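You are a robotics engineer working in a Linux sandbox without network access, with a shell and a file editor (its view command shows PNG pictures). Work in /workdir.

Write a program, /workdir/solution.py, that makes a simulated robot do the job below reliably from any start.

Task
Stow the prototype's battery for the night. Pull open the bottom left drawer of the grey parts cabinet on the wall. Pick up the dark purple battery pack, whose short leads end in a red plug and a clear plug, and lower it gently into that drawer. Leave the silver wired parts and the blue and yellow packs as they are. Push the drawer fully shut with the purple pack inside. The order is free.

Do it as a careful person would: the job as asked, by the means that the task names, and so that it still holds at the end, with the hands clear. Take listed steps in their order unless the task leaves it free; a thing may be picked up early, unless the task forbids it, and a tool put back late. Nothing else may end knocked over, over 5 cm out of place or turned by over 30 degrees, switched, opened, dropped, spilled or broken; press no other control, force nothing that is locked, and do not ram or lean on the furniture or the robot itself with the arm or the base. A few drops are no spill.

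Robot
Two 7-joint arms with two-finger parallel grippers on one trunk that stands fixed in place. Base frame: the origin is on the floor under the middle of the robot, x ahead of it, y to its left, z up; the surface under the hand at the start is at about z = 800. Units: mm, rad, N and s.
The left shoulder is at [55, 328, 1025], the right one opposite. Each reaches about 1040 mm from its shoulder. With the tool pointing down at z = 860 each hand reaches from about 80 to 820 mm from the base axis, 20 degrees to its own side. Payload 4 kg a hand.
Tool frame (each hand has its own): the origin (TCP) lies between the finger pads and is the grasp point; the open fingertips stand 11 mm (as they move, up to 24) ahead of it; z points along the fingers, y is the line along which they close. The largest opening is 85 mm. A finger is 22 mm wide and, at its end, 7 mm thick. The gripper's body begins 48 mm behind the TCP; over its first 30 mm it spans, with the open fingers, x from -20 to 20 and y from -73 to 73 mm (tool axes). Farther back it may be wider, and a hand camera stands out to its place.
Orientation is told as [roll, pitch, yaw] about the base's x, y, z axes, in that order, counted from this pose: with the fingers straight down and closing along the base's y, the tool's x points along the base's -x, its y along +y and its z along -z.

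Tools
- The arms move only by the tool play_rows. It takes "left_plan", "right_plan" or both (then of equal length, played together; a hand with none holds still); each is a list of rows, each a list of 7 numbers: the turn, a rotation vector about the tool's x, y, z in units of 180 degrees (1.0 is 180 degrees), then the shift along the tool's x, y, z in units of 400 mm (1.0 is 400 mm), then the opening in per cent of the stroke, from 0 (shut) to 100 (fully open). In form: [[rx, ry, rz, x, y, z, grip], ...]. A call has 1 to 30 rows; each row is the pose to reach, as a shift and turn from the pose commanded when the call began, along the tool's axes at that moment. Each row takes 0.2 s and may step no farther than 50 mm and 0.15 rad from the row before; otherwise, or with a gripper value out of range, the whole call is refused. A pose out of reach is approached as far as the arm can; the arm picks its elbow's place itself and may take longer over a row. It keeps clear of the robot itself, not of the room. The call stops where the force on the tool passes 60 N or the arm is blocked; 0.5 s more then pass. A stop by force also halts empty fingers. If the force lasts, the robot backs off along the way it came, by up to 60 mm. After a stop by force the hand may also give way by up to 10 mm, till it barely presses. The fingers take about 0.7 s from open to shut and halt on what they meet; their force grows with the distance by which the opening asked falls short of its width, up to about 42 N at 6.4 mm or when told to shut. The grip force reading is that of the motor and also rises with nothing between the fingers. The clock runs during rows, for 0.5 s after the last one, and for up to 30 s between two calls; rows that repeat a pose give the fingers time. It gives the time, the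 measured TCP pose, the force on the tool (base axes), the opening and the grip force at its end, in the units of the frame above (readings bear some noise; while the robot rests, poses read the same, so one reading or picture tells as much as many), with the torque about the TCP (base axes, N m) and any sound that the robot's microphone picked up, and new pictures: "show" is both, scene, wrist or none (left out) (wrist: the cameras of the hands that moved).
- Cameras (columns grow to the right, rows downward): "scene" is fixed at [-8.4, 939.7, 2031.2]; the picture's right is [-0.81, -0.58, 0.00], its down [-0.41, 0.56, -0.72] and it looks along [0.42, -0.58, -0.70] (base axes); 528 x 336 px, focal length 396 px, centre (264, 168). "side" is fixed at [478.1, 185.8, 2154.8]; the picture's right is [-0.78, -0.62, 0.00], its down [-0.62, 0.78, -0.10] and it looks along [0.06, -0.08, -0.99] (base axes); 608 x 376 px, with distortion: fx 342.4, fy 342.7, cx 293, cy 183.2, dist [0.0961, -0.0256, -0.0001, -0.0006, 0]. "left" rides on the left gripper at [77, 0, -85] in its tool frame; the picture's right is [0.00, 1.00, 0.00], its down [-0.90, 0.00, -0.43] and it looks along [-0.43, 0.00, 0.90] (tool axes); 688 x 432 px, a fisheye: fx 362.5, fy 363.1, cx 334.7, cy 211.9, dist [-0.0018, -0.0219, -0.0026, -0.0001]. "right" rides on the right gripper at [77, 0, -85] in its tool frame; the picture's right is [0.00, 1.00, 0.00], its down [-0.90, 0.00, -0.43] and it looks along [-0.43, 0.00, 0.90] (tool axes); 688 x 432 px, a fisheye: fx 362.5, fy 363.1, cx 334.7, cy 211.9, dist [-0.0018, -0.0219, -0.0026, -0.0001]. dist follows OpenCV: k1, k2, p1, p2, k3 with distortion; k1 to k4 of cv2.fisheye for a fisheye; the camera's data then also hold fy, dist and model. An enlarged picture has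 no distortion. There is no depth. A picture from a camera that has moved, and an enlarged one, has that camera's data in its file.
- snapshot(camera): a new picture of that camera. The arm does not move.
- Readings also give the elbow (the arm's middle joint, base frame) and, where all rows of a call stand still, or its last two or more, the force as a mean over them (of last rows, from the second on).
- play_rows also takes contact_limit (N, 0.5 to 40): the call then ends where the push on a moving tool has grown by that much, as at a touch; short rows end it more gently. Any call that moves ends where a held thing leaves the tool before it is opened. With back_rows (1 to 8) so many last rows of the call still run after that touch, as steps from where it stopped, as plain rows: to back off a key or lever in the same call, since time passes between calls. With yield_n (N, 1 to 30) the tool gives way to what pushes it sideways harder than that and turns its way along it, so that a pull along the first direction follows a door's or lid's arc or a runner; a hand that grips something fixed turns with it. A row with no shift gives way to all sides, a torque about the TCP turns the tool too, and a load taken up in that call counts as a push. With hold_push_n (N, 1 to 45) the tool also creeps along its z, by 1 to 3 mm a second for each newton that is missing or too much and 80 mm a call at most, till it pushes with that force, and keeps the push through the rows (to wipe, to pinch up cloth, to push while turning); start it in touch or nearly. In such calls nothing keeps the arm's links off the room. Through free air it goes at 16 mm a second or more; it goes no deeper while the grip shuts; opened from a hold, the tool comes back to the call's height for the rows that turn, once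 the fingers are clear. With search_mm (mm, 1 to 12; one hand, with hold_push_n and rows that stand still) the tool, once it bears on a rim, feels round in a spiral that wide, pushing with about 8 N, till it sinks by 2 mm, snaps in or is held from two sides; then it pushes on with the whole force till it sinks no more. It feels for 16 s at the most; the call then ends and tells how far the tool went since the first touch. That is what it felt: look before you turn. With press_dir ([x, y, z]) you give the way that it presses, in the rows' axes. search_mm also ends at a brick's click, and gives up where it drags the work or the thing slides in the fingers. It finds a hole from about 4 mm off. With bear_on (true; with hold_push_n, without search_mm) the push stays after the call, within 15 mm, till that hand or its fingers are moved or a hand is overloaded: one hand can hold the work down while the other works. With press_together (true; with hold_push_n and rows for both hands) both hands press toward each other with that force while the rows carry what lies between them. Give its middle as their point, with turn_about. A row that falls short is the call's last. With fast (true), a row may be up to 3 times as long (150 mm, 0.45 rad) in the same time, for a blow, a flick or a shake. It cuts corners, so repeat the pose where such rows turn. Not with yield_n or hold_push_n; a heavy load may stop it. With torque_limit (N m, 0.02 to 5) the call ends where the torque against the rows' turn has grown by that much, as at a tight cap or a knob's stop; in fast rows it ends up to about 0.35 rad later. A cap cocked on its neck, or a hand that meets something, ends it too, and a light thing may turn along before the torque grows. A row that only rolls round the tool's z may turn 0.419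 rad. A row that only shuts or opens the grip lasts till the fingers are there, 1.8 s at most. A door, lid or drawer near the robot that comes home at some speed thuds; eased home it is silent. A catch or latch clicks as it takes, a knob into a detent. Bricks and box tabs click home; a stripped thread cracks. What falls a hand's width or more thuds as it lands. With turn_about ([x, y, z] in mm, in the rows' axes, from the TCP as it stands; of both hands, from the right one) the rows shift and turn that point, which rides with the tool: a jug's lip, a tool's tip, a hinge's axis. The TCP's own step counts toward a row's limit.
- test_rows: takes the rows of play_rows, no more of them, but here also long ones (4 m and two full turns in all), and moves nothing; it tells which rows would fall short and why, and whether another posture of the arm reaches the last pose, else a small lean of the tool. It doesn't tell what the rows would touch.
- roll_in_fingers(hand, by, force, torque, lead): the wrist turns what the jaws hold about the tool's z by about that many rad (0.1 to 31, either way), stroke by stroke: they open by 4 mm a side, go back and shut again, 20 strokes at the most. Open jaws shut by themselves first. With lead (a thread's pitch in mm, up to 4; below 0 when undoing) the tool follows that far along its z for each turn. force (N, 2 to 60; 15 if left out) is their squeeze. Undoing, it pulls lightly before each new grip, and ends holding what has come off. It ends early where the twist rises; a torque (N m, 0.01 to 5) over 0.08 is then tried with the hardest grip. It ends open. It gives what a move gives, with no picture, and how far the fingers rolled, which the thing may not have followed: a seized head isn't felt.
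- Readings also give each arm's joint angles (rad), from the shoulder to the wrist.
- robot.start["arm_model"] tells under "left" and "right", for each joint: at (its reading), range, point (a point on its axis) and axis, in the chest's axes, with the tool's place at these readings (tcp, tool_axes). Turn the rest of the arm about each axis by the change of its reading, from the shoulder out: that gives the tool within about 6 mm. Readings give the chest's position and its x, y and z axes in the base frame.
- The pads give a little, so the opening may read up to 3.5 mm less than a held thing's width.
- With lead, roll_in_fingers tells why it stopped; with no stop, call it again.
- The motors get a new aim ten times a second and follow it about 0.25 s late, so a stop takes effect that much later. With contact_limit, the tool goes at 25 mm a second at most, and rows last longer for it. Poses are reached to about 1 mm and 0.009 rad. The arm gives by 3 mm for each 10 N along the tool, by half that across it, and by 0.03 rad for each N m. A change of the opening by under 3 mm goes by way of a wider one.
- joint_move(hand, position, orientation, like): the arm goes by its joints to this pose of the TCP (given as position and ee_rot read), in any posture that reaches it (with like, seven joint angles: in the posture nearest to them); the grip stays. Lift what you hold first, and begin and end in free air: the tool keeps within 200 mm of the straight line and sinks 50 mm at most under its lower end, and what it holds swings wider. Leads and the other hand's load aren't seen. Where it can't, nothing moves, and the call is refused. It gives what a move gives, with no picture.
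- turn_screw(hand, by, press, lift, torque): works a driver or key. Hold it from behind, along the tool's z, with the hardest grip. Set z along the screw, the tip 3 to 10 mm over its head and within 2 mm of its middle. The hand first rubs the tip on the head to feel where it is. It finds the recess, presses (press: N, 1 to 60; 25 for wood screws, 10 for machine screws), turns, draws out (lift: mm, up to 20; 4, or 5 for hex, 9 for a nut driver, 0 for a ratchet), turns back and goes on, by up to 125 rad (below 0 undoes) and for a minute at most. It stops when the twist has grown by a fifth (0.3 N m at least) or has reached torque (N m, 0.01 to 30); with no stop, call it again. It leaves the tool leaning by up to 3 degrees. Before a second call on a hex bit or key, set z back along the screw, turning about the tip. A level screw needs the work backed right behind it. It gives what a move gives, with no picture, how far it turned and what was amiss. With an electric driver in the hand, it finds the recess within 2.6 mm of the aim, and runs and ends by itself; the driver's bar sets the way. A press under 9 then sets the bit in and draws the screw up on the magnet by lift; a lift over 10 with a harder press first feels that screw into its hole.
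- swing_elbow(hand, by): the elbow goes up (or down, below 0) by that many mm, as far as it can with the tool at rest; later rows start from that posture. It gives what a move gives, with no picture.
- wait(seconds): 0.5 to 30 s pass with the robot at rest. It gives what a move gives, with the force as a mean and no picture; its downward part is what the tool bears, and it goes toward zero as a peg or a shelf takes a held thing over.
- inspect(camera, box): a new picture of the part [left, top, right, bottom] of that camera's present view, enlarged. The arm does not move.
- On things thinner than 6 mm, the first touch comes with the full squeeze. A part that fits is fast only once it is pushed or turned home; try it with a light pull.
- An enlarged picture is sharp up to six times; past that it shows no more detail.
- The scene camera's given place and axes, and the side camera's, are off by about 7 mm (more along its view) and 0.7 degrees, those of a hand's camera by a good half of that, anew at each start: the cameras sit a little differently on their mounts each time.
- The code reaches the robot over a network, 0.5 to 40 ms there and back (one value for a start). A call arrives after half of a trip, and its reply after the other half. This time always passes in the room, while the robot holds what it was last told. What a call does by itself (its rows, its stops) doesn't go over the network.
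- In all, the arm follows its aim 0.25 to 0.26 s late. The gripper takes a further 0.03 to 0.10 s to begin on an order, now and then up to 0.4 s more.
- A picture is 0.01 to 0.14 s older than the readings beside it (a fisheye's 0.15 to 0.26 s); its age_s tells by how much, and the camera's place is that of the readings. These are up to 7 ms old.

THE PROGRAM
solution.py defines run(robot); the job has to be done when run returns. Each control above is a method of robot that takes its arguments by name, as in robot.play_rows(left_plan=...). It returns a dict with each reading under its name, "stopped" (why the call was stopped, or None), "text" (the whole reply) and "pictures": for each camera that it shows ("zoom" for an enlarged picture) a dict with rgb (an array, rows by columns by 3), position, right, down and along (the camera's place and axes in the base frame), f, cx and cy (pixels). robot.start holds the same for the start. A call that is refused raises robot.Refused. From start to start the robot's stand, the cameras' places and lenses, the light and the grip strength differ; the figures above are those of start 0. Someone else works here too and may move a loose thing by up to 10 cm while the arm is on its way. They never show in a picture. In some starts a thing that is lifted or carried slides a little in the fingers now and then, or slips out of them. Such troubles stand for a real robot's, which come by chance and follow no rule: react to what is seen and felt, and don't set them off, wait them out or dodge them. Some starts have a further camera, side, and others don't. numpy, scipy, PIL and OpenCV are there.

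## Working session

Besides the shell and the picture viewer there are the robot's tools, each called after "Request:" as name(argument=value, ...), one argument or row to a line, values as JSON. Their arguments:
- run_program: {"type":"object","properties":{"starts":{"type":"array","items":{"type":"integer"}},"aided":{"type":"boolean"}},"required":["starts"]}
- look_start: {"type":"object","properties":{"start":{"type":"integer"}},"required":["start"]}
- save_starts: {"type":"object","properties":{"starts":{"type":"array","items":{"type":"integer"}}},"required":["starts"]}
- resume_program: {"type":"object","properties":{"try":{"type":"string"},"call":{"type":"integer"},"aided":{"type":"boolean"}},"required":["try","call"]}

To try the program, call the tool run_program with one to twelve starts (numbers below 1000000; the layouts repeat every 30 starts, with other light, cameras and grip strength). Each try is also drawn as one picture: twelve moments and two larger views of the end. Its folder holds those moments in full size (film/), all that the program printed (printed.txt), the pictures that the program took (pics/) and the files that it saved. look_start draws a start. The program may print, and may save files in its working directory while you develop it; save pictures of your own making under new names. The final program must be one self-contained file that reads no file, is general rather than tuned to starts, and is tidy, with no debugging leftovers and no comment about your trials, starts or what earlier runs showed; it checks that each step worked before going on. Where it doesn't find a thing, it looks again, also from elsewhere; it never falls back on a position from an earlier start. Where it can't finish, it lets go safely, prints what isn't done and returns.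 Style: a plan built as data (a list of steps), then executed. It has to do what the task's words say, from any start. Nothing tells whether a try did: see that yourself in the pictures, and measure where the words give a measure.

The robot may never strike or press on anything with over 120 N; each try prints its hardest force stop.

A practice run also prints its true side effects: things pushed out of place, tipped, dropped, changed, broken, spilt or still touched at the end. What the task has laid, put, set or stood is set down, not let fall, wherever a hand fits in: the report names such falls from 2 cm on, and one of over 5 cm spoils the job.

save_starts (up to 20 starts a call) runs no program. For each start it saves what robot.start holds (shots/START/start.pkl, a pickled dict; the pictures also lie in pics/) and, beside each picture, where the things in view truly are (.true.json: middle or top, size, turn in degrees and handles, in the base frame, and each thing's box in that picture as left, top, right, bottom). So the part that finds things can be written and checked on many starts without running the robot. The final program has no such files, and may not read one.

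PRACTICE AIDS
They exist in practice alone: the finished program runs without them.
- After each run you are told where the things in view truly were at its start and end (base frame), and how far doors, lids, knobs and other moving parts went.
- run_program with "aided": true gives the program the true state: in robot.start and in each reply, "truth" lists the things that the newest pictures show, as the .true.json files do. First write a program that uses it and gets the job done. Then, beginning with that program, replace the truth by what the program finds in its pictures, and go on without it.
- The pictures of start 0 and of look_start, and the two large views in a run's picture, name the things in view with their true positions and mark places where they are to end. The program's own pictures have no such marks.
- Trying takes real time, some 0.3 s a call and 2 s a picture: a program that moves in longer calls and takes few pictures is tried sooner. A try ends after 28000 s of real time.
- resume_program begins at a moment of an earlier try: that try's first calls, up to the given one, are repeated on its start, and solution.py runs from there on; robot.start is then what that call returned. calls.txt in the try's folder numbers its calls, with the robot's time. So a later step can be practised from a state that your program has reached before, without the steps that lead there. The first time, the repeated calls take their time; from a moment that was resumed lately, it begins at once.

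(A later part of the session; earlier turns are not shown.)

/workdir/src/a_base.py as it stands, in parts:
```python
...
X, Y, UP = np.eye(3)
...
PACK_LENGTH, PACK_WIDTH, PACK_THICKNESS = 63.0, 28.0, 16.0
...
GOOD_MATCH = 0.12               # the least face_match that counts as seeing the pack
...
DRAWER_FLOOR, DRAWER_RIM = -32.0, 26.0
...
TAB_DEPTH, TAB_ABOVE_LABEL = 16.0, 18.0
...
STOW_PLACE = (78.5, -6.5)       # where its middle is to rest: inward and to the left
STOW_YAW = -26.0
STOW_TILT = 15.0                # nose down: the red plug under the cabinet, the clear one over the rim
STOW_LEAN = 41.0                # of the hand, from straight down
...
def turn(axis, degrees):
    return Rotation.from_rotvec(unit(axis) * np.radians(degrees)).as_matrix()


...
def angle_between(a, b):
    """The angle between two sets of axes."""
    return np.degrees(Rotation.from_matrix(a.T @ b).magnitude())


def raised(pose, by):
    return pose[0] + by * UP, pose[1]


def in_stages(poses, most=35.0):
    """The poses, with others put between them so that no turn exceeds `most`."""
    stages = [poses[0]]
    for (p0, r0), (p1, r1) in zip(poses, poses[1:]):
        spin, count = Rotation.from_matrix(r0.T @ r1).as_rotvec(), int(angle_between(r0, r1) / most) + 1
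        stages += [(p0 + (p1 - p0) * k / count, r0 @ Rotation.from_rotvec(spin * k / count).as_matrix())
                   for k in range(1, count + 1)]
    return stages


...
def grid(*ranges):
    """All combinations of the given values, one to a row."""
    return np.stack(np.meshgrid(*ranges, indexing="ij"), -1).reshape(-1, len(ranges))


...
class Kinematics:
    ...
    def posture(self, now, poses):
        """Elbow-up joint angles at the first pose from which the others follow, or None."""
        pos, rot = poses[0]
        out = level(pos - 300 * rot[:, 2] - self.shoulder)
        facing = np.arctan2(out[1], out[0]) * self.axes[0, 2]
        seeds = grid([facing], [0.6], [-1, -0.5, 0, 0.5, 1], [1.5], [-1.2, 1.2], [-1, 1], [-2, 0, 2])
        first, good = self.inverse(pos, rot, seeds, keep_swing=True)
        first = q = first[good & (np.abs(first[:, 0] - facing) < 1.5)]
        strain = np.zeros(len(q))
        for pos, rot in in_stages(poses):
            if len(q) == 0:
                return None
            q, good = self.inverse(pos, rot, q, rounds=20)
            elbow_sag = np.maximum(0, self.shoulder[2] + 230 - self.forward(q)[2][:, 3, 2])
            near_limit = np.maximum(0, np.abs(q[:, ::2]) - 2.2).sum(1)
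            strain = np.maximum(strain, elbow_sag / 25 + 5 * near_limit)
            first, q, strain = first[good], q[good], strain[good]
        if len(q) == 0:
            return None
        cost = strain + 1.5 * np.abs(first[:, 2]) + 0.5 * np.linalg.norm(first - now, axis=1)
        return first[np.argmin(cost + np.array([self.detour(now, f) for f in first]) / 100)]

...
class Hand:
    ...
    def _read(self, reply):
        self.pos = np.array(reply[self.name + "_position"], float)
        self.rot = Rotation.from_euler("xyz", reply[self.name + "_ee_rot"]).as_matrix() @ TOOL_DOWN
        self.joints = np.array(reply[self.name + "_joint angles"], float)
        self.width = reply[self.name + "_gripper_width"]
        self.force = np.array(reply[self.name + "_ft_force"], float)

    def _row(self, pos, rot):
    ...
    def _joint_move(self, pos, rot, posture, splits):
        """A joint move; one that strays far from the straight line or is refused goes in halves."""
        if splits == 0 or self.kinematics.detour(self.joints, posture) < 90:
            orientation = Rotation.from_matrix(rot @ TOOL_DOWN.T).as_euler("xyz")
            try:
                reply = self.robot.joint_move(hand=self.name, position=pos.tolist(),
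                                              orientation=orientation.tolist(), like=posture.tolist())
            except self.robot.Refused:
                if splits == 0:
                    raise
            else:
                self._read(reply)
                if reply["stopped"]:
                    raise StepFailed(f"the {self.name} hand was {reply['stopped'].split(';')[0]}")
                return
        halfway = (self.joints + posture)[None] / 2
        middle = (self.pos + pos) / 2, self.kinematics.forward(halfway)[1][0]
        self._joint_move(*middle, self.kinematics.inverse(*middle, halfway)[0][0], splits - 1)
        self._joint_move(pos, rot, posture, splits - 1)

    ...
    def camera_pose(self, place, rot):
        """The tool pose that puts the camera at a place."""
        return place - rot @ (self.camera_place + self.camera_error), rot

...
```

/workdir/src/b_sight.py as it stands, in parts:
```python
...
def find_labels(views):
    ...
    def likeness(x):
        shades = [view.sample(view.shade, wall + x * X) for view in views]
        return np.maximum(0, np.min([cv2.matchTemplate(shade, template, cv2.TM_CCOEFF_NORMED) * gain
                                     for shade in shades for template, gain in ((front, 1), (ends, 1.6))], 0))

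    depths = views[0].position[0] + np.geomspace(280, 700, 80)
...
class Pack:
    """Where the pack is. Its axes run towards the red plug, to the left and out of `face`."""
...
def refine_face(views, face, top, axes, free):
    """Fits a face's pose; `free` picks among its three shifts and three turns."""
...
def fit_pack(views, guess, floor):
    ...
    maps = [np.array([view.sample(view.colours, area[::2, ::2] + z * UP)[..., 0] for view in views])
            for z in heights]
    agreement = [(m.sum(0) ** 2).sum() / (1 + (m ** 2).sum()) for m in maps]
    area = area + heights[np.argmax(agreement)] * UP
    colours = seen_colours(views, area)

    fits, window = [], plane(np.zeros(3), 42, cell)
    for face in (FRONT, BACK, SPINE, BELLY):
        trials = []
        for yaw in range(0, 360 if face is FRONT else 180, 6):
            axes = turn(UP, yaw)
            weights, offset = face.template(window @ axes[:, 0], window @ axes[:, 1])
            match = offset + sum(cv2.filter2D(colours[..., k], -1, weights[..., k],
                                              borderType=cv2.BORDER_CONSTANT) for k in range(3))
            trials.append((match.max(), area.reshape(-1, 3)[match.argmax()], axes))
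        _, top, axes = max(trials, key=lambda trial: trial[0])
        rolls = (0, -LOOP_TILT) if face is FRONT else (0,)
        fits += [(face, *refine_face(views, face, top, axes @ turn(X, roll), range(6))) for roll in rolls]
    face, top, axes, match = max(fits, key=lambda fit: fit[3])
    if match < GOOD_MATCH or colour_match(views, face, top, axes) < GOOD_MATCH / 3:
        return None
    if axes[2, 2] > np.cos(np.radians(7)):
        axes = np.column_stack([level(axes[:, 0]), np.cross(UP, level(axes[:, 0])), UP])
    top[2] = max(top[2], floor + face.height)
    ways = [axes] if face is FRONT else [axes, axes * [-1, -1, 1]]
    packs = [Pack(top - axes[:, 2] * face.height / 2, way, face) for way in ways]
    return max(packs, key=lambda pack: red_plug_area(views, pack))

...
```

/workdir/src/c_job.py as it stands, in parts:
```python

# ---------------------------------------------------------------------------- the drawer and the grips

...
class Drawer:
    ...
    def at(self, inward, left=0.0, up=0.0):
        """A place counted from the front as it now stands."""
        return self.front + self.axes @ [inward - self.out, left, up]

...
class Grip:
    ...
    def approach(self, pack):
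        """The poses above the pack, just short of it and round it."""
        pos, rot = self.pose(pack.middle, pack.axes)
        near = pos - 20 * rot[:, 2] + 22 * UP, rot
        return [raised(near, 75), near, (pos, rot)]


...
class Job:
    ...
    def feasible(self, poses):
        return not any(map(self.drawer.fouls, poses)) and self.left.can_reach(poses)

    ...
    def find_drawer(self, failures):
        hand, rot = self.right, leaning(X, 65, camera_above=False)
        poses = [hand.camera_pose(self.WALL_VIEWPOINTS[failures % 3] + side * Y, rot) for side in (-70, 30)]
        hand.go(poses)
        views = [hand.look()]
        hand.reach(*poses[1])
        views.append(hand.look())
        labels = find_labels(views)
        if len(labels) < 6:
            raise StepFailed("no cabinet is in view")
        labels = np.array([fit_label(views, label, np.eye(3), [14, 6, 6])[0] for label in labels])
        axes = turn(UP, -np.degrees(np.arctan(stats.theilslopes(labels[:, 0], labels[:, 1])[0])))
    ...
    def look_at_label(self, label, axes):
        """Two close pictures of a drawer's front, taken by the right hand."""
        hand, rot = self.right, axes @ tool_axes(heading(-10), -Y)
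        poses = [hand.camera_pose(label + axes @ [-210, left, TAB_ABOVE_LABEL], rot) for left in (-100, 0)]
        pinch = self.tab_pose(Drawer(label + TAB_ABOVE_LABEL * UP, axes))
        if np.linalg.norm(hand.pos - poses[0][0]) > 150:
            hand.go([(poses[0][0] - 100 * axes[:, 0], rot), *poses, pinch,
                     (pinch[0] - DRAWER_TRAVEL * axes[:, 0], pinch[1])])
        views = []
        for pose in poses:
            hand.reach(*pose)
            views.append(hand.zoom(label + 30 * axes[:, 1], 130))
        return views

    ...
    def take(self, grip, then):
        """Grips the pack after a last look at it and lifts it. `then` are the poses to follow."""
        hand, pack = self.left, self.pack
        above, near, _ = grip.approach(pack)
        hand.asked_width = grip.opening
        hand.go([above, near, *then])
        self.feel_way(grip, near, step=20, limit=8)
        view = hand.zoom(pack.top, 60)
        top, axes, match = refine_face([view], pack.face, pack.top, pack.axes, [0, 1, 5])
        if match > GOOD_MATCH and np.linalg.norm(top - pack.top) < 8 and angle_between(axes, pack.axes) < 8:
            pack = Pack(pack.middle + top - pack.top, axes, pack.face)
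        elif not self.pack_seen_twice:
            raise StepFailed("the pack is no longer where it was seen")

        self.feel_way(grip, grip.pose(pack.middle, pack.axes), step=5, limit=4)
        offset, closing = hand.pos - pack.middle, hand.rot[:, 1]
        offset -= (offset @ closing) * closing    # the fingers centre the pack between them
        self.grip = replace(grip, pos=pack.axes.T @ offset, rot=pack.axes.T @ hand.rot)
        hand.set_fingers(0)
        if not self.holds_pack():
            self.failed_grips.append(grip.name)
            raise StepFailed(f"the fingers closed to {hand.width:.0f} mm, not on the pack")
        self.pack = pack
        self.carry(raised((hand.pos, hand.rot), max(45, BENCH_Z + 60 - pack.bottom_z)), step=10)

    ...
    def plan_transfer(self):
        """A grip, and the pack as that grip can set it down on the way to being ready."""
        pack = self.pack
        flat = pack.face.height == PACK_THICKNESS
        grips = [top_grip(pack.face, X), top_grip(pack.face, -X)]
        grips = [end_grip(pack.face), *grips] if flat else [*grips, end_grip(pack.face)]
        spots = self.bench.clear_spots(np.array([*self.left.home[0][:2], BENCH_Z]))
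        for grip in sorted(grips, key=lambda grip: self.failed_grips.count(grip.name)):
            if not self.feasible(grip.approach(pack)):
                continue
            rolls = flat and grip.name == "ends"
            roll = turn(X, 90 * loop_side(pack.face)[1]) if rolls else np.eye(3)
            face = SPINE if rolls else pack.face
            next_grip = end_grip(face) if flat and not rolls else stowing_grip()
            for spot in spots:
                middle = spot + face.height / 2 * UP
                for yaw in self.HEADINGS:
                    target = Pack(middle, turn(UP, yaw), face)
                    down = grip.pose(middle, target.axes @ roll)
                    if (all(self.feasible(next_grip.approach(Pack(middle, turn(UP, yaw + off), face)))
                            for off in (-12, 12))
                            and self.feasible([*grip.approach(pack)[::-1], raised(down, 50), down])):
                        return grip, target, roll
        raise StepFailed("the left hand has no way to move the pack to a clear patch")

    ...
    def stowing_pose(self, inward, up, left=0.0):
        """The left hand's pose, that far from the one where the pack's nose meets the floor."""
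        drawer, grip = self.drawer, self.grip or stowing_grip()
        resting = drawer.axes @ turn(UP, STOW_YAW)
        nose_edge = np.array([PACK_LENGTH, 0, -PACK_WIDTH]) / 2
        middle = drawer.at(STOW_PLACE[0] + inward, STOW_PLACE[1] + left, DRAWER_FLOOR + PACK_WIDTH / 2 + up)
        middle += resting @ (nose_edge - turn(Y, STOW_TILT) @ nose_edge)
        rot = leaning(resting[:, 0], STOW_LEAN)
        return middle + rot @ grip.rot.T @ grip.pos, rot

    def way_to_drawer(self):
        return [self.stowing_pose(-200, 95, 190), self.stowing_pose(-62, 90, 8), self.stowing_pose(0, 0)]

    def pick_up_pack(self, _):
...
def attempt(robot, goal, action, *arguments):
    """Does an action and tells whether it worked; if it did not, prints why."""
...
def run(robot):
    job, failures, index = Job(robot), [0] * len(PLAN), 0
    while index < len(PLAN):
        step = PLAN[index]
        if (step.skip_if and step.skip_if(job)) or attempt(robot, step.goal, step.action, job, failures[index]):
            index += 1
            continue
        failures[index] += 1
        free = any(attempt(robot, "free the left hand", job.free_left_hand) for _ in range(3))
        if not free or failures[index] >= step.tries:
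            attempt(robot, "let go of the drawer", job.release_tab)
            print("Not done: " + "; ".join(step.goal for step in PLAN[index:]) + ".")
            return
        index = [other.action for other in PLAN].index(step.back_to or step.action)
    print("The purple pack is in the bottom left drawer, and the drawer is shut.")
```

```bash
cd /workdir; cp -r src /tmp/src_before_tidy; python - <<'E'
def sub(f,pairs):
    s=open(f).read()
    for a,b in pairs:
        assert s.count(a)==1,(f,a,s.count(a))
        s=s.replace(a,b)
    open(f,'w').write(s)
sub('src/a_base.py',[
("STOW_TILT = 15.0                # nose down: the red plug under the cabinet, the clear one over the rim",
 "STOW_TILT = 15.0                # nose down: red plug under the cabinet, clear plug over the rim"),
("""        spin, count = Rotation.from_matrix(r0.T @ r1).as_rotvec(), int(angle_between(r0, r1) / most) + 1
        stages += [(p0 + (p1 - p0) * k / count, r0 @ Rotation.from_rotvec(spin * k / count).as_matrix())
                   for k in range(1, count + 1)]
""","""        spin = Rotation.from_matrix(r0.T @ r1).as_rotvec()
        shares = np.linspace(0, 1, int(angle_between(r0, r1) / most) + 2)[1:]
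        stages += [(p0 + (p1 - p0) * share, r0 @ Rotation.from_rotvec(spin * share).as_matrix())
                   for share in shares]
"""),
("""        seeds = grid([facing], [0.6], [-1, -0.5, 0, 0.5, 1], [1.5], [-1.2, 1.2], [-1, 1], [-2, 0, 2])
""","""        seeds = grid([facing], [0.6], [-1, -0.5, 0, 0.5, 1], [1.5],
                     [-1.2, 1.2], [-1, 1], [-2, 0, 2])
"""),
("""                reply = self.robot.joint_move(hand=self.name, position=pos.tolist(),
                                              orientation=orientation.tolist(), like=posture.tolist())
""","""                reply = self.robot.joint_move(
                    hand=self.name, position=pos.tolist(), orientation=orientation.tolist(),
                    like=posture.tolist())
"""),
("""        self.force = np.array(reply[self.name + "_ft_force"], float)
""",""),
])
sub('src/b_sight.py',[
("""        return np.maximum(0, np.min([cv2.matchTemplate(shade, template, cv2.TM_CCOEFF_NORMED) * gain
                                     for shade in shades for template, gain in ((front, 1), (ends, 1.6))], 0))
""","""        matches = [cv2.matchTemplate(shade, template, cv2.TM_CCOEFF_NORMED) * gain
                   for shade in shades for template, gain in ((front, 1), (ends, 1.6))]
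        return np.maximum(0, np.min(matches, 0))
"""),
("""        fits += [(face, *refine_face(views, face, top, axes @ turn(X, roll), range(6))) for roll in rolls]
""","""        fits += [(face, *refine_face(views, face, top, axes @ turn(X, roll), range(6)))
                 for roll in rolls]
"""),
("        trials = []\n","        candidates = []\n"),
("            trials.append(","            candidates.append("),
("max(trials, key=lambda trial: trial[0])","max(candidates, key=lambda candidate: candidate[0])"),
])
sub('src/c_job.py',[
("# ---------------------------------------------------------------------------- the drawer and the grips",
 "# ---------------------------------------------------------------------------- drawer and grips"),
("""        poses = [hand.camera_pose(self.WALL_VIEWPOINTS[failures % 3] + side * Y, rot) for side in (-70, 30)]
""","""        viewpoint = self.WALL_VIEWPOINTS[failures % len(self.WALL_VIEWPOINTS)]
        poses = [hand.camera_pose(viewpoint + side * Y, rot) for side in (-70, 30)]
"""),
("""        poses = [hand.camera_pose(label + axes @ [-210, left, TAB_ABOVE_LABEL], rot) for left in (-100, 0)]
""","""        poses = [hand.camera_pose(label + axes @ [-210, left, TAB_ABOVE_LABEL], rot)
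                 for left in (-100, 0)]
"""),
("""f"the drawer came out by {drawer.out:.0f} mm and did not meet its stop\"""","""f"the drawer came out by {drawer.out:.0f} mm, not to its stop\""""),
("""        if match > GOOD_MATCH and np.linalg.norm(top - pack.top) < 8 and angle_between(axes, pack.axes) < 8:
""","""        unmoved = np.linalg.norm(top - pack.top) < 8 and angle_between(axes, pack.axes) < 8
        if match > GOOD_MATCH and unmoved:
"""),
("""                    if (all(self.feasible(next_grip.approach(Pack(middle, turn(UP, yaw + off), face)))
                            for off in (-12, 12))
                            and self.feasible([*grip.approach(pack)[::-1], raised(down, 50), down])):
""","""                    askew = [Pack(middle, turn(UP, yaw + off), face) for off in (-12, 12)]
                    there = [*grip.approach(pack)[::-1], raised(down, 50), down]
                    if all(map(self.feasible, [*map(next_grip.approach, askew), there])):
"""),
("""        middle = drawer.at(STOW_PLACE[0] + inward, STOW_PLACE[1] + left, DRAWER_FLOOR + PACK_WIDTH / 2 + up)
""","""        middle = drawer.at(STOW_PLACE[0] + inward, STOW_PLACE[1] + left,
                           DRAWER_FLOOR + PACK_WIDTH / 2 + up)
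"""),
("""        return [self.stowing_pose(-200, 95, 190), self.stowing_pose(-62, 90, 8), self.stowing_pose(0, 0)]
""","""        return [self.stowing_pose(*offset) for offset in ((-200, 95, 190), (-62, 90, 8), (0, 0, 0))]
"""),
("""        if (step.skip_if and step.skip_if(job)) or attempt(robot, step.goal, step.action, job, failures[index]):
""","""        needless = step.skip_if is not None and step.skip_if(job)
        if needless or attempt(robot, step.goal, step.action, job, failures[index]):
"""),
])
E
awk 'length>100 {print FILENAME": "FNR": "length": "$0}' src/*.py; cat src/*.py > solution.py; python -c "import solution" && echo ok; wc solution.py
```

```text
ok
 1292  6974 59522 solution.py
```

Request:
run_program(
  starts=[100,101,102,103,104,105,106,107,108,109,110,111],
)

```text
start 100: the program ran to its end; ended at 225 s after 115 calls; force stops 0; side effects: none; picture: runs/031_start100/film.png
truly, at the start (base frame, mm): bottom left parts cabinet drawer middle [955.0, 76.0, 1089.0], slid to 0.0 (shut 0.0, open 125.0); purple battery pack middle [619.0, 605.0, 843.0], turned -88.0 degrees; bottom left parts cabinet drawer inside top [956.0, 76.0, 1072.0], turned -90.0 degrees; parts dish middle [600.0, -295.0, 821.0], turned -90.0 degrees; bare spare frame middle [534.0, -130.0, 801.0], turned -20.0 degrees; red battery plug middle [608.0, 541.0, 846.0], turned 162.0 degrees; blue spare pack middle [620.0, 205.0, 808.0], turned 0.0 degrees
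truly, at the end (base frame, mm): bottom left parts cabinet drawer middle [955.0, 76.0, 1089.0], slid to 0.1 (shut 0.0, open 125.0); purple battery pack middle [959.0, 67.0, 1086.0], turned -28.0 degrees; parts dish middle [600.0, -295.0, 821.0], turned -90.0 degrees; bare spare frame middle [534.0, -130.0, 801.0], turned -20.0 degrees; blue spare pack middle [620.0, 205.0, 808.0], turned 0.0 degrees
truly, parts that move: bottom left parts cabinet drawer slides from 0 (shut) to 125 (open) mm: 0 at the start, 0 to 124.8 on the way, 0.1 at the end; parts scale tare button slides from 0 (shut) to 2 (open) mm: -0 at the start, -0 to -0 on the way, -0 at the end; programmer start key slides from 0 (shut) to 2 (open) mm: -0 at the start, -0 to -0 on the way, -0 at the end; programmer press arm turns from 0 (shut) to 100 (open) degrees: 100 at the start, 100 to 100 on the way, 100 at the end; third third parts cabinet drawer slides from 0 (shut) to 125 (open) mm: 0 at the start, 0 to 0 on the way, 0 at the end; bottom third parts cabinet drawer slides from 0 (shut) to 125 (open) mm: 0 at the start, 0 to 0 on the way, 0 at the end; third right parts cabinet drawer slides from 0 (shut) to 125 (open) mm: 0 at the start, 0 to 0 on the way, 0 at the end; sensor tester start key slides from 0 (shut) to 2 (open) mm: -0 at the start, -0 to -0 on the way, -0 at the end
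The purple pack is in the bottom left drawer, and the drawer is shut.

start 101: the program ran to its end; ended at 242 s after 115 calls; force stops 0; side effects: none; picture: runs/031_start101/film.png
truly, at the start (base frame, mm): bottom left parts cabinet drawer middle [955.0, 76.0, 1089.0], slid to 0.0 (shut 0.0, open 125.0); purple battery pack middle [619.0, 605.0, 843.0], turned -88.0 degrees; bottom left parts cabinet drawer inside top [956.0, 76.0, 1072.0], turned -90.0 degrees; parts dish middle [600.0, -295.0, 821.0], turned -90.0 degrees; bare spare frame middle [534.0, -130.0, 801.0], turned -20.0 degrees; red battery plug middle [608.0, 541.0, 846.0], turned 162.0 degrees; blue spare pack middle [620.0, 205.0, 808.0], turned 0.0 degrees
truly, at the end (base frame, mm): bottom left parts cabinet drawer middle [955.0, 76.0, 1089.0], slid to 0.0 (shut 0.0, open 125.0); purple battery pack middle [962.0, 67.0, 1086.0], turned -30.0 degrees; parts dish middle [600.0, -295.0, 821.0], turned -90.0 degrees; bare spare frame middle [534.0, -130.0, 801.0], turned -20.0 degrees; blue spare pack middle [620.0, 205.0, 808.0], turned 0.0 degrees
truly, parts that move: bottom left parts cabinet drawer slides from 0 (shut) to 125 (open) mm: 0 at the start, 0 to 124.8 on the way, 0 at the end; parts scale tare button slides from 0 (shut) to 2 (open) mm: -0 at the start, -0 to -0 on the way, -0 at the end; programmer start key slides from 0 (shut) to 2 (open) mm: -0 at the start, -0 to -0 on the way, -0 at the end; programmer press arm turns from 0 (shut) to 100 (open) degrees: 100 at the start, 100 to 100 on the way, 100 at the end; third third parts cabinet drawer slides from 0 (shut) to 125 (open) mm: 0 at the start, 0 to 0 on the way, 0 at the end;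 bottom third parts cabinet drawer slides from 0 (shut) to 125 (open) mm: 0 at the start, 0 to 0 on the way, 0 at the end; sensor tester start key slides from 0 (shut) to 2 (open) mm: -0 at the start, -0 to -0 on the way, -0 at the end; sensor tester press arm turns from 0 (shut) to 100 (open) degrees: 100 at the start, 100 to 100 on the way, 100 at the end
The purple pack is in the bottom left drawer, and the drawer is shut.

start 102: the program ran to its end; ended at 234 s after 115 calls; force stops 0; side effects: none; picture: runs/031_start102/film.png
truly, at the start (base frame, mm): bottom left parts cabinet drawer middle [955.0, 76.0, 1089.0], slid to 0.0 (shut 0.0, open 125.0); purple battery pack middle [619.0, 605.0, 843.0], turned -88.0 degrees; parts dish middle [600.0, -295.0, 821.0], turned -90.0 degrees; bare spare frame middle [534.0, -130.0, 801.0], turned -20.0 degrees; red battery plug middle [608.0, 541.0, 846.0], turned 162.0 degrees; blue spare pack middle [620.0, 205.0, 808.0], turned 0.0 degrees
truly, at the end (base frame, mm): bottom left parts cabinet drawer middle [955.0, 76.0, 1089.0], slid to 0.2 (shut 0.0, open 125.0); purple battery pack middle [963.0, 68.0, 1086.0], turned -29.0 degrees; parts dish middle [600.0, -295.0, 821.0], turned -90.0 degrees; bare spare frame middle [534.0, -130.0, 801.0], turned -20.0 degrees; blue spare pack middle [620.0, 205.0, 808.0], turned 0.0 degrees
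truly, parts that move: bottom left parts cabinet drawer slides from 0 (shut) to 125 (open) mm: 0 at the start, 0 to 124.8 on the way, 0.2 at the end; parts scale tare button slides from 0 (shut) to 2 (open) mm: -0 at the start, -0 to -0 on the way, -0 at the end; programmer start key slides from 0 (shut) to 2 (open) mm: -0 at the start, -0 to -0 on the way, -0 at the end; programmer press arm turns from 0 (shut) to 100 (open) degrees: 100 at the start, 100 to 100 on the way, 100 at the end; third third parts cabinet drawer slides from 0 (shut) to 125 (open) mm: 0 at the start, 0 to 0 on the way, 0 at the end; bottom third parts cabinet drawer slides from 0 (shut) to 125 (open) mm: 0 at the start, 0 to 0 on the way, 0 at the end; third right parts cabinet drawer slides from 0 (shut) to 125 (open) mm: 0 at the start, 0 to 0 on the way, 0 at the end; bottom right parts cabinet drawer slides from 0 (shut) to 125 (open) mm: 0 at the start, 0 to 0 on the way, 0 at the end
The purple pack is in the bottom left drawer, and the drawer is shut.

start 103: the program ran to its end; ended at 236 s after 114 calls; force stops 0; side effects: none; picture: runs/031_start103/film.png
truly, at the start (base frame, mm): bottom left parts cabinet drawer middle [955.0, 76.0, 1089.0], slid to 0.0 (shut 0.0, open 125.0); purple battery pack middle [619.0, 605.0, 843.0], turned -88.0 degrees; bottom left parts cabinet drawer inside top [956.0, 76.0, 1072.0], turned -90.0 degrees; parts dish middle [600.0, -295.0, 821.0], turned -90.0 degrees; bare spare frame middle [534.0, -130.0, 801.0], turned -20.0 degrees; red battery plug middle [608.0, 541.0, 846.0], turned 162.0 degrees; blue spare pack middle [620.0, 205.0, 808.0], turned 0.0 degrees
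truly, at the end (base frame, mm): bottom left parts cabinet drawer middle [955.0, 76.0, 1089.0], slid to 0.0 (shut 0.0, open 125.0); purple battery pack middle [956.0, 67.0, 1086.0], turned -27.0 degrees; parts dish middle [600.0, -295.0, 821.0], turned -90.0 degrees; bare spare frame middle [534.0, -130.0, 801.0], turned -20.0 degrees; blue spare pack middle [620.0, 205.0, 808.0], turned 0.0 degrees
truly, parts that move: bottom left parts cabinet drawer slides from 0 (shut) to 125 (open) mm: 0 at the start, 0 to 124.8 on the way, 0 at the end; parts scale tare button slides from 0 (shut) to 2 (open) mm: -0 at the start, -0 to -0 on the way, -0 at the end; programmer start key slides from 0 (shut) to 2 (open) mm: -0 at the start, -0 to -0 on the way, -0 at the end; programmer press arm turns from 0 (shut) to 100 (open) degrees: 100 at the start, 100 to 100 on the way, 100 at the end; third third parts cabinet drawer slides from 0 (shut) to 125 (open) mm: 0 at the start, 0 to 0 on the way, 0 at the end; bottom third parts cabinet drawer slides from 0 (shut) to 125 (open) mm: 0 at the start, 0 to 0 on the way, 0 at the end; sensor tester start key slides from 0 (shut) to 2 (open) mm: -0 at the start, -0 to -0 on the way, -0 at the end; third right parts cabinet drawer slides from 0 (shut) to 125 (open) mm: 0 at the start, 0 to 0 on the way, 0 at the end
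The purple pack is in the bottom left drawer, and the drawer is shut.

start 104: the program ran to its end; ended at 240 s after 116 calls; force stops 0; side effects: none; picture: runs/031_start104/film.png
truly, at the start (base frame, mm): bottom left parts cabinet drawer middle [955.0, 76.0, 1089.0], slid to 0.0 (shut 0.0, open 125.0); purple battery pack middle [619.0, 605.0, 843.0], turned -88.0 degrees; bottom left parts cabinet drawer inside top [956.0, 76.0, 1072.0], turned -90.0 degrees; parts dish middle [600.0, -295.0, 821.0], turned -90.0 degrees; bare spare frame middle [534.0, -130.0, 801.0], turned -20.0 degrees; red battery plug middle [608.0, 541.0, 846.0], turned 162.0 degrees; blue spare pack middle [620.0, 205.0, 808.0], turned 0.0 degrees
truly, at the end (base frame, mm): bottom left parts cabinet drawer middle [955.0, 76.0, 1089.0], slid to 0.0 (shut 0.0, open 125.0); purple battery pack middle [959.0, 69.0, 1086.0], turned -28.0 degrees; parts dish middle [600.0, -295.0, 821.0], turned -90.0 degrees; bare spare frame middle [534.0, -130.0, 801.0], turned -20.0 degrees; blue spare pack middle [620.0, 205.0, 808.0], turned 0.0 degrees
truly, parts that move: bottom left parts cabinet drawer slides from 0 (shut) to 125 (open) mm: 0 at the start, 0 to 124.8 on the way, 0 at the end; parts scale tare button slides from 0 (shut) to 2 (open) mm: -0 at the start, -0 to -0 on the way, -0 at the end; programmer start key slides from 0 (shut) to 2 (open) mm: -0 at the start, -0 to -0 on the way, -0 at the end; programmer press arm turns from 0 (shut) to 100 (open) degrees: 100 at the start, 100 to 100 on the way, 100 at the end; third third parts cabinet drawer slides from 0 (shut) to 125 (open) mm: 0 at the start, 0 to 0 on the way, 0 at the end;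 bottom third parts cabinet drawer slides from 0 (shut) to 125 (open) mm: 0 at the start, 0 to 0 on the way, 0 at the end; sensor tester start key slides from 0 (shut) to 2 (open) mm: -0 at the start, -0 to -0 on the way, -0 at the end; sensor tester press arm turns from 0 (shut) to 100 (open) degrees: 100 at the start, 100 to 100 on the way, 100 at the end
The purple pack is in the bottom left drawer, and the drawer is shut.

start 105: the program ran to its end; ended at 241 s after 117 calls; force stops 0; side effects: none; picture: runs/031_start105/film.png
truly, at the start (base frame, mm): bottom left parts cabinet drawer middle [955.0, 76.0, 1089.0], slid to 0.0 (shut 0.0, open 125.0); purple battery pack middle [619.0, 605.0, 843.0], turned -88.0 degrees; bottom left parts cabinet drawer inside top [956.0, 76.0, 1072.0], turned -90.0 degrees; parts dish middle [600.0, -295.0, 821.0], turned -90.0 degrees; bare spare frame middle [534.0, -130.0, 801.0], turned -20.0 degrees; red battery plug middle [608.0, 541.0, 846.0], turned 162.0 degrees; blue spare pack middle [620.0, 205.0, 808.0], turned 0.0 degrees
truly, at the end (base frame, mm): bottom left parts cabinet drawer middle [955.0, 76.0, 1089.0], slid to 0.0 (shut 0.0, open 125.0); purple battery pack middle [960.0, 67.0, 1086.0], turned -26.0 degrees; parts dish middle [600.0, -295.0, 821.0], turned -90.0 degrees; bare spare frame middle [534.0, -130.0, 801.0], turned -20.0 degrees; blue spare pack middle [620.0, 205.0, 808.0], turned 0.0 degrees
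truly, parts that move: bottom left parts cabinet drawer slides from 0 (shut) to 125 (open) mm: 0 at the start, 0 to 124.8 on the way, 0 at the end; parts scale tare button slides from 0 (shut) to 2 (open) mm: -0 at the start, -0 to -0 on the way, -0 at the end; programmer start key slides from 0 (shut) to 2 (open) mm: -0 at the start, -0 to -0 on the way, -0 at the end; programmer press arm turns from 0 (shut) to 100 (open) degrees: 100 at the start, 100 to 100 on the way, 100 at the end; third third parts cabinet drawer slides from 0 (shut) to 125 (open) mm: 0 at the start, 0 to 0 on the way, 0 at the end; bottom third parts cabinet drawer slides from 0 (shut) to 125 (open) mm: 0 at the start, 0 to 0 on the way, 0 at the end; sensor tester start key slides from 0 (shut) to 2 (open) mm: -0 at the start, -0 to -0 on the way, -0 at the end; sensor tester press arm turns from 0 (shut) to 100 (open) degrees: 100 at the start, 100 to 100 on the way, 100 at the end
The purple pack is in the bottom left drawer, and the drawer is shut.

start 106: the program ran to its end; ended at 240 s after 116 calls; force stops 0; side effects: none; picture: runs/031_start106/film.png
truly, at the start (base frame, mm): bottom left parts cabinet drawer middle [955.0, 76.0, 1089.0], slid to 0.0 (shut 0.0, open 125.0); purple battery pack middle [619.0, 605.0, 843.0], turned -88.0 degrees; bottom left parts cabinet drawer inside top [956.0, 76.0, 1072.0], turned -90.0 degrees; parts dish middle [600.0, -295.0, 821.0], turned -90.0 degrees; bare spare frame middle [534.0, -130.0, 801.0], turned -20.0 degrees; red battery plug middle [608.0, 541.0, 846.0], turned 162.0 degrees; blue spare pack middle [620.0, 205.0, 808.0], turned 0.0 degrees
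truly, at the end (base frame, mm): bottom left parts cabinet drawer middle [955.0, 76.0, 1089.0], slid to 0.0 (shut 0.0, open 125.0); purple battery pack middle [960.0, 71.0, 1086.0], turned -27.0 degrees; parts dish middle [600.0, -295.0, 821.0], turned -90.0 degrees; bare spare frame middle [534.0, -130.0, 801.0], turned -20.0 degrees; blue spare pack middle [620.0, 205.0, 808.0], turned 0.0 degrees
truly, parts that move: bottom left parts cabinet drawer slides from 0 (shut) to 125 (open) mm: 0 at the start, 0 to 124.8 on the way, 0 at the end; parts scale tare button slides from 0 (shut) to 2 (open) mm: -0 at the start, -0 to -0 on the way, -0 at the end; programmer press arm turns from 0 (shut) to 100 (open) degrees: 100 at the start, 100 to 100 on the way, 100 at the end; third third parts cabinet drawer slides from 0 (shut) to 125 (open) mm: 0 at the start, 0 to 0 on the way, 0 at the end; bottom third parts cabinet drawer slides from 0 (shut) to 125 (open) mm: 0 at the start, 0 to 0 on the way, 0 at the end; third right parts cabinet drawer slides from 0 (shut) to 125 (open) mm: 0 at the start, 0 to 0 on the way, 0 at the end; bottom right parts cabinet drawer slides from 0 (shut) to 125 (open) mm: 0 at the start, 0 to 0 on the way, 0 at the end; programmer start key slides from 0 (shut) to 2 (open) mm: -0 at the start, -0 to -0 on the way, -0 at the end
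The purple pack is in the bottom left drawer, and the drawer is shut.

start 107: the program ran to its end; ended at 238 s after 115 calls; force stops 0; side effects: none; picture: runs/031_start107/film.png
truly, at the start (base frame, mm): bottom left parts cabinet drawer middle [955.0, 76.0, 1089.0], slid to 0.0 (shut 0.0, open 125.0); purple battery pack middle [619.0, 605.0, 843.0], turned -88.0 degrees; parts dish middle [600.0, -295.0, 821.0], turned -90.0 degrees; bare spare frame middle [534.0, -130.0, 801.0], turned -20.0 degrees; red battery plug middle [608.0, 541.0, 846.0], turned 162.0 degrees; blue spare pack middle [620.0, 205.0, 808.0], turned 0.0 degrees
truly, at the end (base frame, mm): bottom left parts cabinet drawer middle [955.0, 76.0, 1089.0], slid to 0.0 (shut 0.0, open 125.0); purple battery pack middle [961.0, 70.0, 1086.0], turned -27.0 degrees; parts dish middle [600.0, -295.0, 821.0], turned -90.0 degrees; bare spare frame middle [534.0, -130.0, 801.0], turned -20.0 degrees; blue spare pack middle [620.0, 205.0, 808.0], turned 0.0 degrees
truly, parts that move: bottom left parts cabinet drawer slides from 0 (shut) to 125 (open) mm: 0 at the start, 0 to 124.8 on the way, 0 at the end; parts scale tare button slides from 0 (shut) to 2 (open) mm: -0 at the start, -0 to -0 on the way, -0 at the end; programmer press arm turns from 0 (shut) to 100 (open) degrees: 100 at the start, 100 to 100 on the way, 100 at the end; third third parts cabinet drawer slides from 0 (shut) to 125 (open) mm: 0 at the start, 0 to 0 on the way, 0 at the end; bottom third parts cabinet drawer slides from 0 (shut) to 125 (open) mm: 0 at the start, 0 to 0 on the way, 0 at the end; third right parts cabinet drawer slides from 0 (shut) to 125 (open) mm: 0 at the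 start, 0 to 0 on the way, 0 at the end; bottom right parts cabinet drawer slides from 0 (shut) to 125 (open) mm: 0 at the start, 0 to 0 on the way, 0 at the end; second third parts cabinet drawer slides from 0 (shut) to 125 (open) mm: 0 at the start, 0 to 0 on the way, 0 at the end
The purple pack is in the bottom left drawer, and the drawer is shut.

start 108: the program ran to its end; ended at 463 s after 225 calls; force stops 0; side effects: none; picture: runs/031_start108/film.png
truly, at the start (base frame, mm): bottom left parts cabinet drawer middle [955.0, 76.0, 1089.0], slid to 0.0 (shut 0.0, open 125.0); purple battery pack middle [619.0, 605.0, 843.0], turned -88.0 degrees; bottom left parts cabinet drawer inside top [956.0, 76.0, 1072.0], turned -90.0 degrees; parts dish middle [600.0, -295.0, 821.0], turned -90.0 degrees; bare spare frame middle [534.0, -130.0, 801.0], turned -20.0 degrees; red battery plug middle [608.0, 541.0, 846.0], turned 162.0 degrees; blue spare pack middle [620.0, 205.0, 808.0], turned 0.0 degrees
truly, at the end (base frame, mm): bottom left parts cabinet drawer middle [955.0, 76.0, 1089.0], slid to -0.0 (shut 0.0, open 125.0); purple battery pack middle [962.0, 68.0, 1086.0], turned -29.0 degrees; parts dish middle [600.0, -295.0, 821.0], turned -90.0 degrees; bare spare frame middle [534.0, -130.0, 801.0], turned -20.0 degrees; blue spare pack middle [620.0, 205.0, 808.0], turned 0.0 degrees
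truly, parts that move: bottom left parts cabinet drawer slides from 0 (shut) to 125 (open) mm: 0 at the start, 0 to 124.8 on the way, -0 at the end; parts scale tare button slides from 0 (shut) to 2 (open) mm: -0 at the start, -0 to -0 on the way, -0 at the end; programmer start key slides from 0 (shut) to 2 (open) mm: -0 at the start, -0 to -0 on the way, -0 at the end; programmer press arm turns from 0 (shut) to 100 (open) degrees: 100 at the start, 100 to 100 on the way, 100 at the end; third third parts cabinet drawer slides from 0 (shut) to 125 (open) mm: 0 at the start, 0 to 0 on the way, 0 at the end; bottom third parts cabinet drawer slides from 0 (shut) to 125 (open) mm: 0 at the start, 0 to 0 on the way, 0 at the end; third right parts cabinet drawer slides from 0 (shut) to 125 (open) mm: 0 at the start, 0 to 0 on the way, 0 at the end; sensor tester start key slides from 0 (shut) to 2 (open) mm: -0 at the start, -0 to -0 on the way, -0 at the end
Could not lower the pack into the drawer: the left hand was stopped in row 13 (left hand): the held thing left the tool.
Could not pick the pack up: the left hand was stopped in row 7 (left hand): the held thing left the tool.
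The purple pack is in the bottom left drawer, and the drawer is shut.

start 109: the program ran to its end; ended at 241 s after 115 calls; force stops 0; side effects: none; picture: runs/031_start109/film.png
truly, at the start (base frame, mm): bottom left parts cabinet drawer middle [955.0, 76.0, 1089.0], slid to 0.0 (shut 0.0, open 125.0); purple battery pack middle [619.0, 605.0, 843.0], turned -88.0 degrees; bottom left parts cabinet drawer inside top [956.0, 76.0, 1072.0], turned -90.0 degrees; parts dish middle [600.0, -295.0, 821.0], turned -90.0 degrees; bare spare frame middle [534.0, -130.0, 801.0], turned -20.0 degrees; red battery plug middle [608.0, 541.0, 846.0], turned 162.0 degrees; blue spare pack middle [620.0, 205.0, 808.0], turned 0.0 degrees
truly, at the end (base frame, mm): bottom left parts cabinet drawer middle [955.0, 76.0, 1089.0], slid to 0.0 (shut 0.0, open 125.0); purple battery pack middle [959.0, 70.0, 1086.0], turned -27.0 degrees; parts dish middle [600.0, -295.0, 821.0], turned -90.0 degrees; bare spare frame middle [534.0, -130.0, 801.0], turned -20.0 degrees; blue spare pack middle [620.0, 205.0, 808.0], turned 0.0 degrees
truly, parts that move: bottom left parts cabinet drawer slides from 0 (shut) to 125 (open) mm: 0 at the start, 0 to 124.8 on the way, 0 at the end; parts scale tare button slides from 0 (shut) to 2 (open) mm: -0 at the start, -0 to -0 on the way, -0 at the end; programmer start key slides from 0 (shut) to 2 (open) mm: -0 at the start, -0 to -0 on the way, -0 at the end; programmer press arm turns from 0 (shut) to 100 (open) degrees: 100 at the start, 100 to 100 on the way, 100 at the end; third third parts cabinet drawer slides from 0 (shut) to 125 (open) mm: 0 at the start, 0 to 0 on the way, 0 at the end;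 bottom third parts cabinet drawer slides from 0 (shut) to 125 (open) mm: 0 at the start, 0 to 0 on the way, 0 at the end; third right parts cabinet drawer slides from 0 (shut) to 125 (open) mm: 0 at the start, 0 to 0 on the way, 0 at the end; bottom right parts cabinet drawer slides from 0 (shut) to 125 (open) mm: 0 at the start, 0 to 0 on the way, 0 at the end
The purple pack is in the bottom left drawer, and the drawer is shut.

start 110: the program ran to its end; ended at 239 s after 115 calls; force stops 0; side effects: none; picture: runs/031_start110/film.png
truly, at the start (base frame, mm): bottom left parts cabinet drawer middle [955.0, 76.0, 1089.0], slid to 0.0 (shut 0.0, open 125.0); purple battery pack middle [619.0, 605.0, 843.0], turned -88.0 degrees; bottom left parts cabinet drawer inside top [956.0, 76.0, 1072.0], turned -90.0 degrees; parts dish middle [600.0, -295.0, 821.0], turned -90.0 degrees; bare spare frame middle [534.0, -130.0, 801.0], turned -20.0 degrees; red battery plug middle [608.0, 541.0, 846.0], turned 162.0 degrees; blue spare pack middle [620.0, 205.0, 808.0], turned 0.0 degrees
truly, at the end (base frame, mm): bottom left parts cabinet drawer middle [955.0, 76.0, 1089.0], slid to 0.0 (shut 0.0, open 125.0); purple battery pack middle [962.0, 68.0, 1086.0], turned -28.0 degrees; parts dish middle [600.0, -295.0, 821.0], turned -90.0 degrees; bare spare frame middle [534.0, -130.0, 801.0], turned -20.0 degrees; blue spare pack middle [620.0, 205.0, 808.0], turned 0.0 degrees
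truly, parts that move: bottom left parts cabinet drawer slides from 0 (shut) to 125 (open) mm: 0 at the start, 0 to 124.8 on the way, 0 at the end; parts scale tare button slides from 0 (shut) to 2 (open) mm: -0 at the start, -0 to -0 on the way, -0 at the end; programmer start key slides from 0 (shut) to 2 (open) mm: -0 at the start, -0 to -0 on the way, -0 at the end; programmer press arm turns from 0 (shut) to 100 (open) degrees: 100 at the start, 100 to 100 on the way, 100 at the end; third third parts cabinet drawer slides from 0 (shut) to 125 (open) mm: 0 at the start, 0 to 0 on the way, 0 at the end; bottom third parts cabinet drawer slides from 0 (shut) to 125 (open) mm: 0 at the start, 0 to 0 on the way, 0 at the end; third right parts cabinet drawer slides from 0 (shut) to 125 (open) mm: 0 at the start, 0 to 0 on the way, 0 at the end; second third parts cabinet drawer slides from 0 (shut) to 125 (open) mm: 0 at the start, 0 to 0 on the way, 0 at the end
The purple pack is in the bottom left drawer, and the drawer is shut.

start 111: the program ran to its end; ended at 236 s after 114 calls; force stops 0; side effects: none; picture: runs/031_start111/film.png
truly, at the start (base frame, mm): bottom left parts cabinet drawer middle [955.0, 76.0, 1089.0], slid to 0.0 (shut 0.0, open 125.0); purple battery pack middle [619.0, 605.0, 843.0], turned -88.0 degrees; bottom left parts cabinet drawer inside top [956.0, 76.0, 1072.0], turned -90.0 degrees; parts dish middle [600.0, -295.0, 821.0], turned -90.0 degrees; bare spare frame middle [534.0, -130.0, 801.0], turned -20.0 degrees; red battery plug middle [608.0, 541.0, 846.0], turned 162.0 degrees; blue spare pack middle [620.0, 205.0, 808.0], turned 0.0 degrees
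truly, at the end (base frame, mm): bottom left parts cabinet drawer middle [955.0, 76.0, 1089.0], slid to 0.0 (shut 0.0, open 125.0); purple battery pack middle [958.0, 67.0, 1086.0], turned -26.0 degrees; parts dish middle [600.0, -295.0, 821.0], turned -90.0 degrees; bare spare frame middle [534.0, -130.0, 801.0], turned -20.0 degrees; blue spare pack middle [620.0, 205.0, 808.0], turned 0.0 degrees
truly, parts that move: bottom left parts cabinet drawer slides from 0 (shut) to 125 (open) mm: 0 at the start, 0 to 124.8 on the way, 0 at the end; parts scale tare button slides from 0 (shut) to 2 (open) mm: -0 at the start, -0 to -0 on the way, -0 at the end; programmer start key slides from 0 (shut) to 2 (open) mm: -0 at the start, -0 to -0 on the way, -0 at the end; programmer press arm turns from 0 (shut) to 100 (open) degrees: 100 at the start, 100 to 100 on the way, 100 at the end; third third parts cabinet drawer slides from 0 (shut) to 125 (open) mm: 0 at the start, 0 to 0 on the way, 0 at the end; bottom third parts cabinet drawer slides from 0 (shut) to 125 (open) mm: 0 at the start, 0 to 0 on the way, 0 at the end; sensor tester start key slides from 0 (shut) to 2 (open) mm: -0 at the start, -0 to -0 on the way, -0 at the end; sensor tester press arm turns from 0 (shut) to 100 (open) degrees: 100 at the start, 100 to 100 on the way, 100 at the end
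The purple pack is in the bottom left drawer, and the drawer is shut.
```

View /workdir/runs/031_start108/film.png

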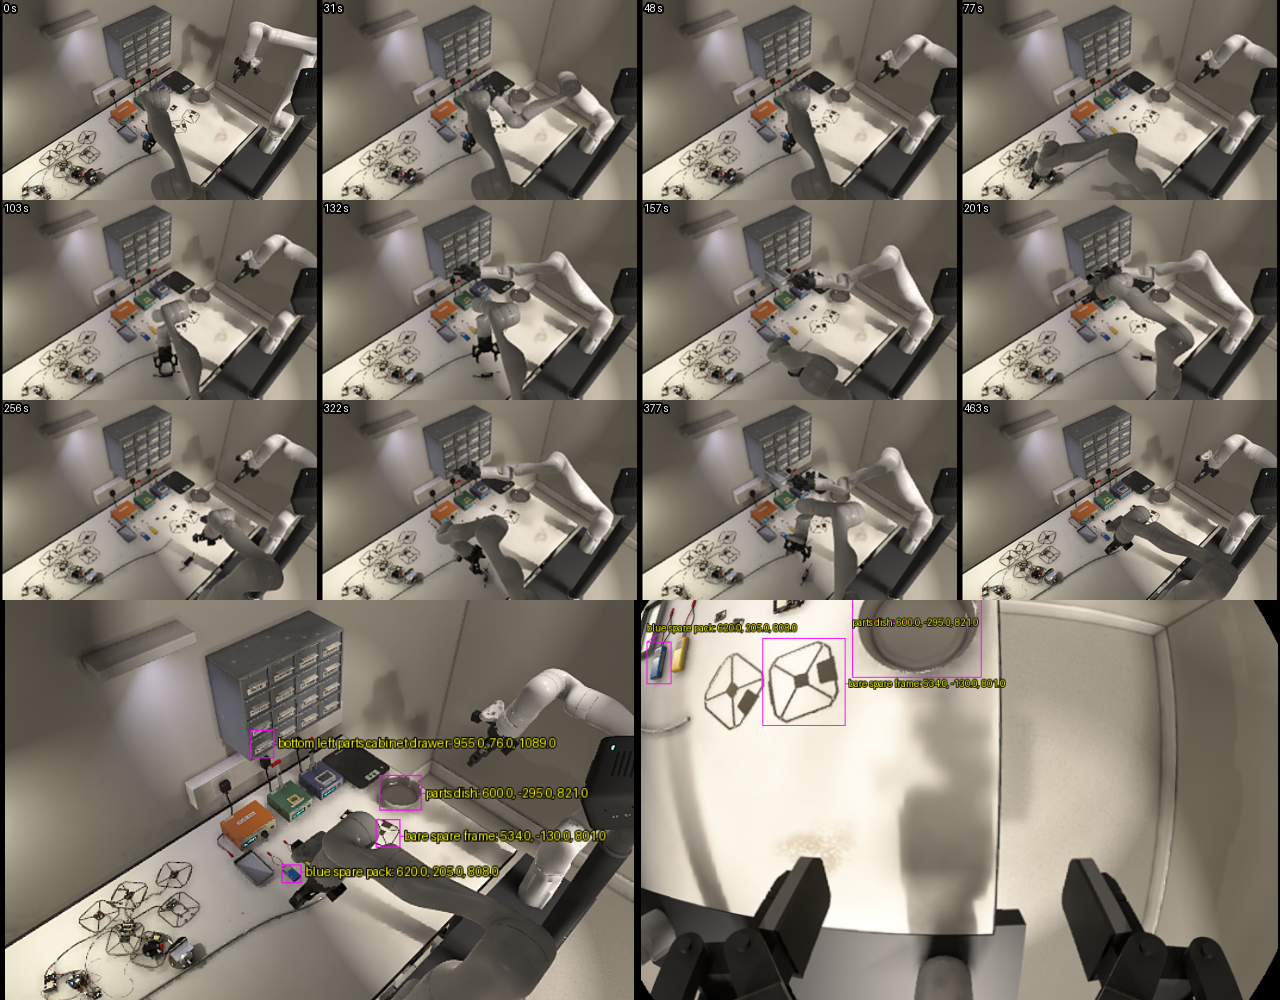

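```bash
cd /workdir; ls runs/031_start100 runs/031_start100/pics runs/031_start100/film; cat runs/031_start108/calls.txt | sed -n 75,150p | cut -c1-160
```

```text
runs/031_start100:
calls.txt
film
film.png
pics
printed.txt
solution.py

runs/031_start100/film:
00_0s.png
01_25s.png
02_39s.png
03_60s.png
04_79s.png
05_90s.png
06_108s.png
07_124s.png
08_150s.png
09_177s.png
10_199s.png
11_225s.png

runs/031_start100/pics:
000_left.json
000_left.png
000_right.json
000_right.png
000_scene.json
000_scene.png
000_side.json
000_side.png
001_left.json
001_left.png
002_right.json
002_right.png
007_right.json
007_right.png
009_right.json
009_right.png
019_zoom.json
019_zoom.png
022_zoom.json
022_zoom.png
031_left.json
031_left.png
035_left.json
035_left.png
038_left.json
038_left.png
042_left.json
042_left.png
046_zoom.json
046_zoom.png
048_zoom.json
048_zoom.png
050_zoom.json
050_zoom.png
056_zoom.json
056_zoom.png
089_zoom.json
089_zoom.png
091_zoom.json
091_zoom.png
093_zoom.json
093_zoom.png
098_zoom.json
098_zoom.png
107_zoom.json
107_zoom.png
117_zoom.json
117_zoom.png
119_zoom.json
119_zoom.png
121_zoom.json
121_zoom.png
133_zoom.json
133_zoom.png
136_zoom.json
136_zoom.png
75 156.8 s test_rows
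76 158.7 s play_rows
77 162.6 s play_rows
78 162.6 s inspect
79 165.3 s play_rows
80 167.1 s play_rows
81 169.4 s play_rows
82 169.4 s test_rows
83 172.5 s play_rows
84 174.0 s play_rows
85 177.2 s play_rows
86 178.9 s play_rows
87 183.5 s joint_move
88 184.6 s play_rows
89 187.2 s play_rows
90 187.2 s inspect
91 188.5 s play_rows
92 188.6 s inspect
93 189.9 s play_rows
94 189.9 s inspect
95 195.6 s play_rows
96 201.0 s play_rows
97 203.2 s play_rows
98 204.7 s play_rows
99 206.4 s play_rows
100 207.8 s play_rows
101 209.3 s play_rows
102 213.3 s joint_move
103 216.2 s joint_move
104 218.8 s joint_move
105 223.6 s joint_move
106 224.7 s play_rows
107 227.1 s joint_move
108 228.2 s play_rows
109 228.2 s snapshot
110 232.6 s joint_move
111 233.7 s play_rows
112 233.7 s snapshot
113 235.9 s joint_move
114 237.0 s play_rows
115 237.0 s snapshot
116 240.1 s joint_move
117 241.2 s play_rows
118 241.2 s snapshot
119 244.6 s joint_move
120 246.2 s play_rows
121 246.2 s inspect
122 247.6 s play_rows
123 247.6 s inspect
124 249.0 s play_rows
125 249.0 s inspect
126 255.8 s play_rows
127 263.5 s joint_move
128 265.2 s play_rows
129 269.1 s play_rows
130 269.1 s inspect
131 271.8 s play_rows
132 273.6 s play_rows
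133 275.9 s play_rows
134 275.9 s test_rows
135 278.0 s play_rows
136 287.5 s joint_move
137 289.9 s play_rows
138 291.2 s play_rows
139 292.6 s play_rows
140 294.3 s play_rows
141 296.1 s play_rows
142 297.4 s play_rows
143 302.6 s joint_move
144 305.4 s joint_move
145 308.5 s joint_move
146 312.7 s joint_move
147 313.9 s play_rows
148 316.0 s play_rows
149 318.9 s play_rows
150 320.0 s play_rows
```

```bash
cd /workdir; cat > dev/ends.py <<'E'
import sys,glob,cv2,numpy as np
runs=sorted(glob.glob(f'runs/{sys.argv[1]}_start*'))
T=[]
for r in runs:
    z=sorted(glob.glob(r+'/pics/*_zoom.png'))
    a=cv2.resize(cv2.imread(z[-4]),(300,300),interpolation=cv2.INTER_AREA);b=cv2.resize(cv2.imread(z[-1]),(200,200),interpolation=cv2.INTER_AREA)
    b=np.vstack([b,np.zeros((100,200,3),'u1')]);cv2.putText(b,r.split('start')[1],(10,260),0,1,(0,255,255),2)
    T.append(np.hstack([a,b]))
while len(T)%3: T.append(T[0]*0)
cv2.imwrite('view/ends.png',np.vstack([np.hstack(T[i:i+3]) for i in range(0,len(T),3)]))
E
python dev/ends.py 031
```

```text
(no output)
```

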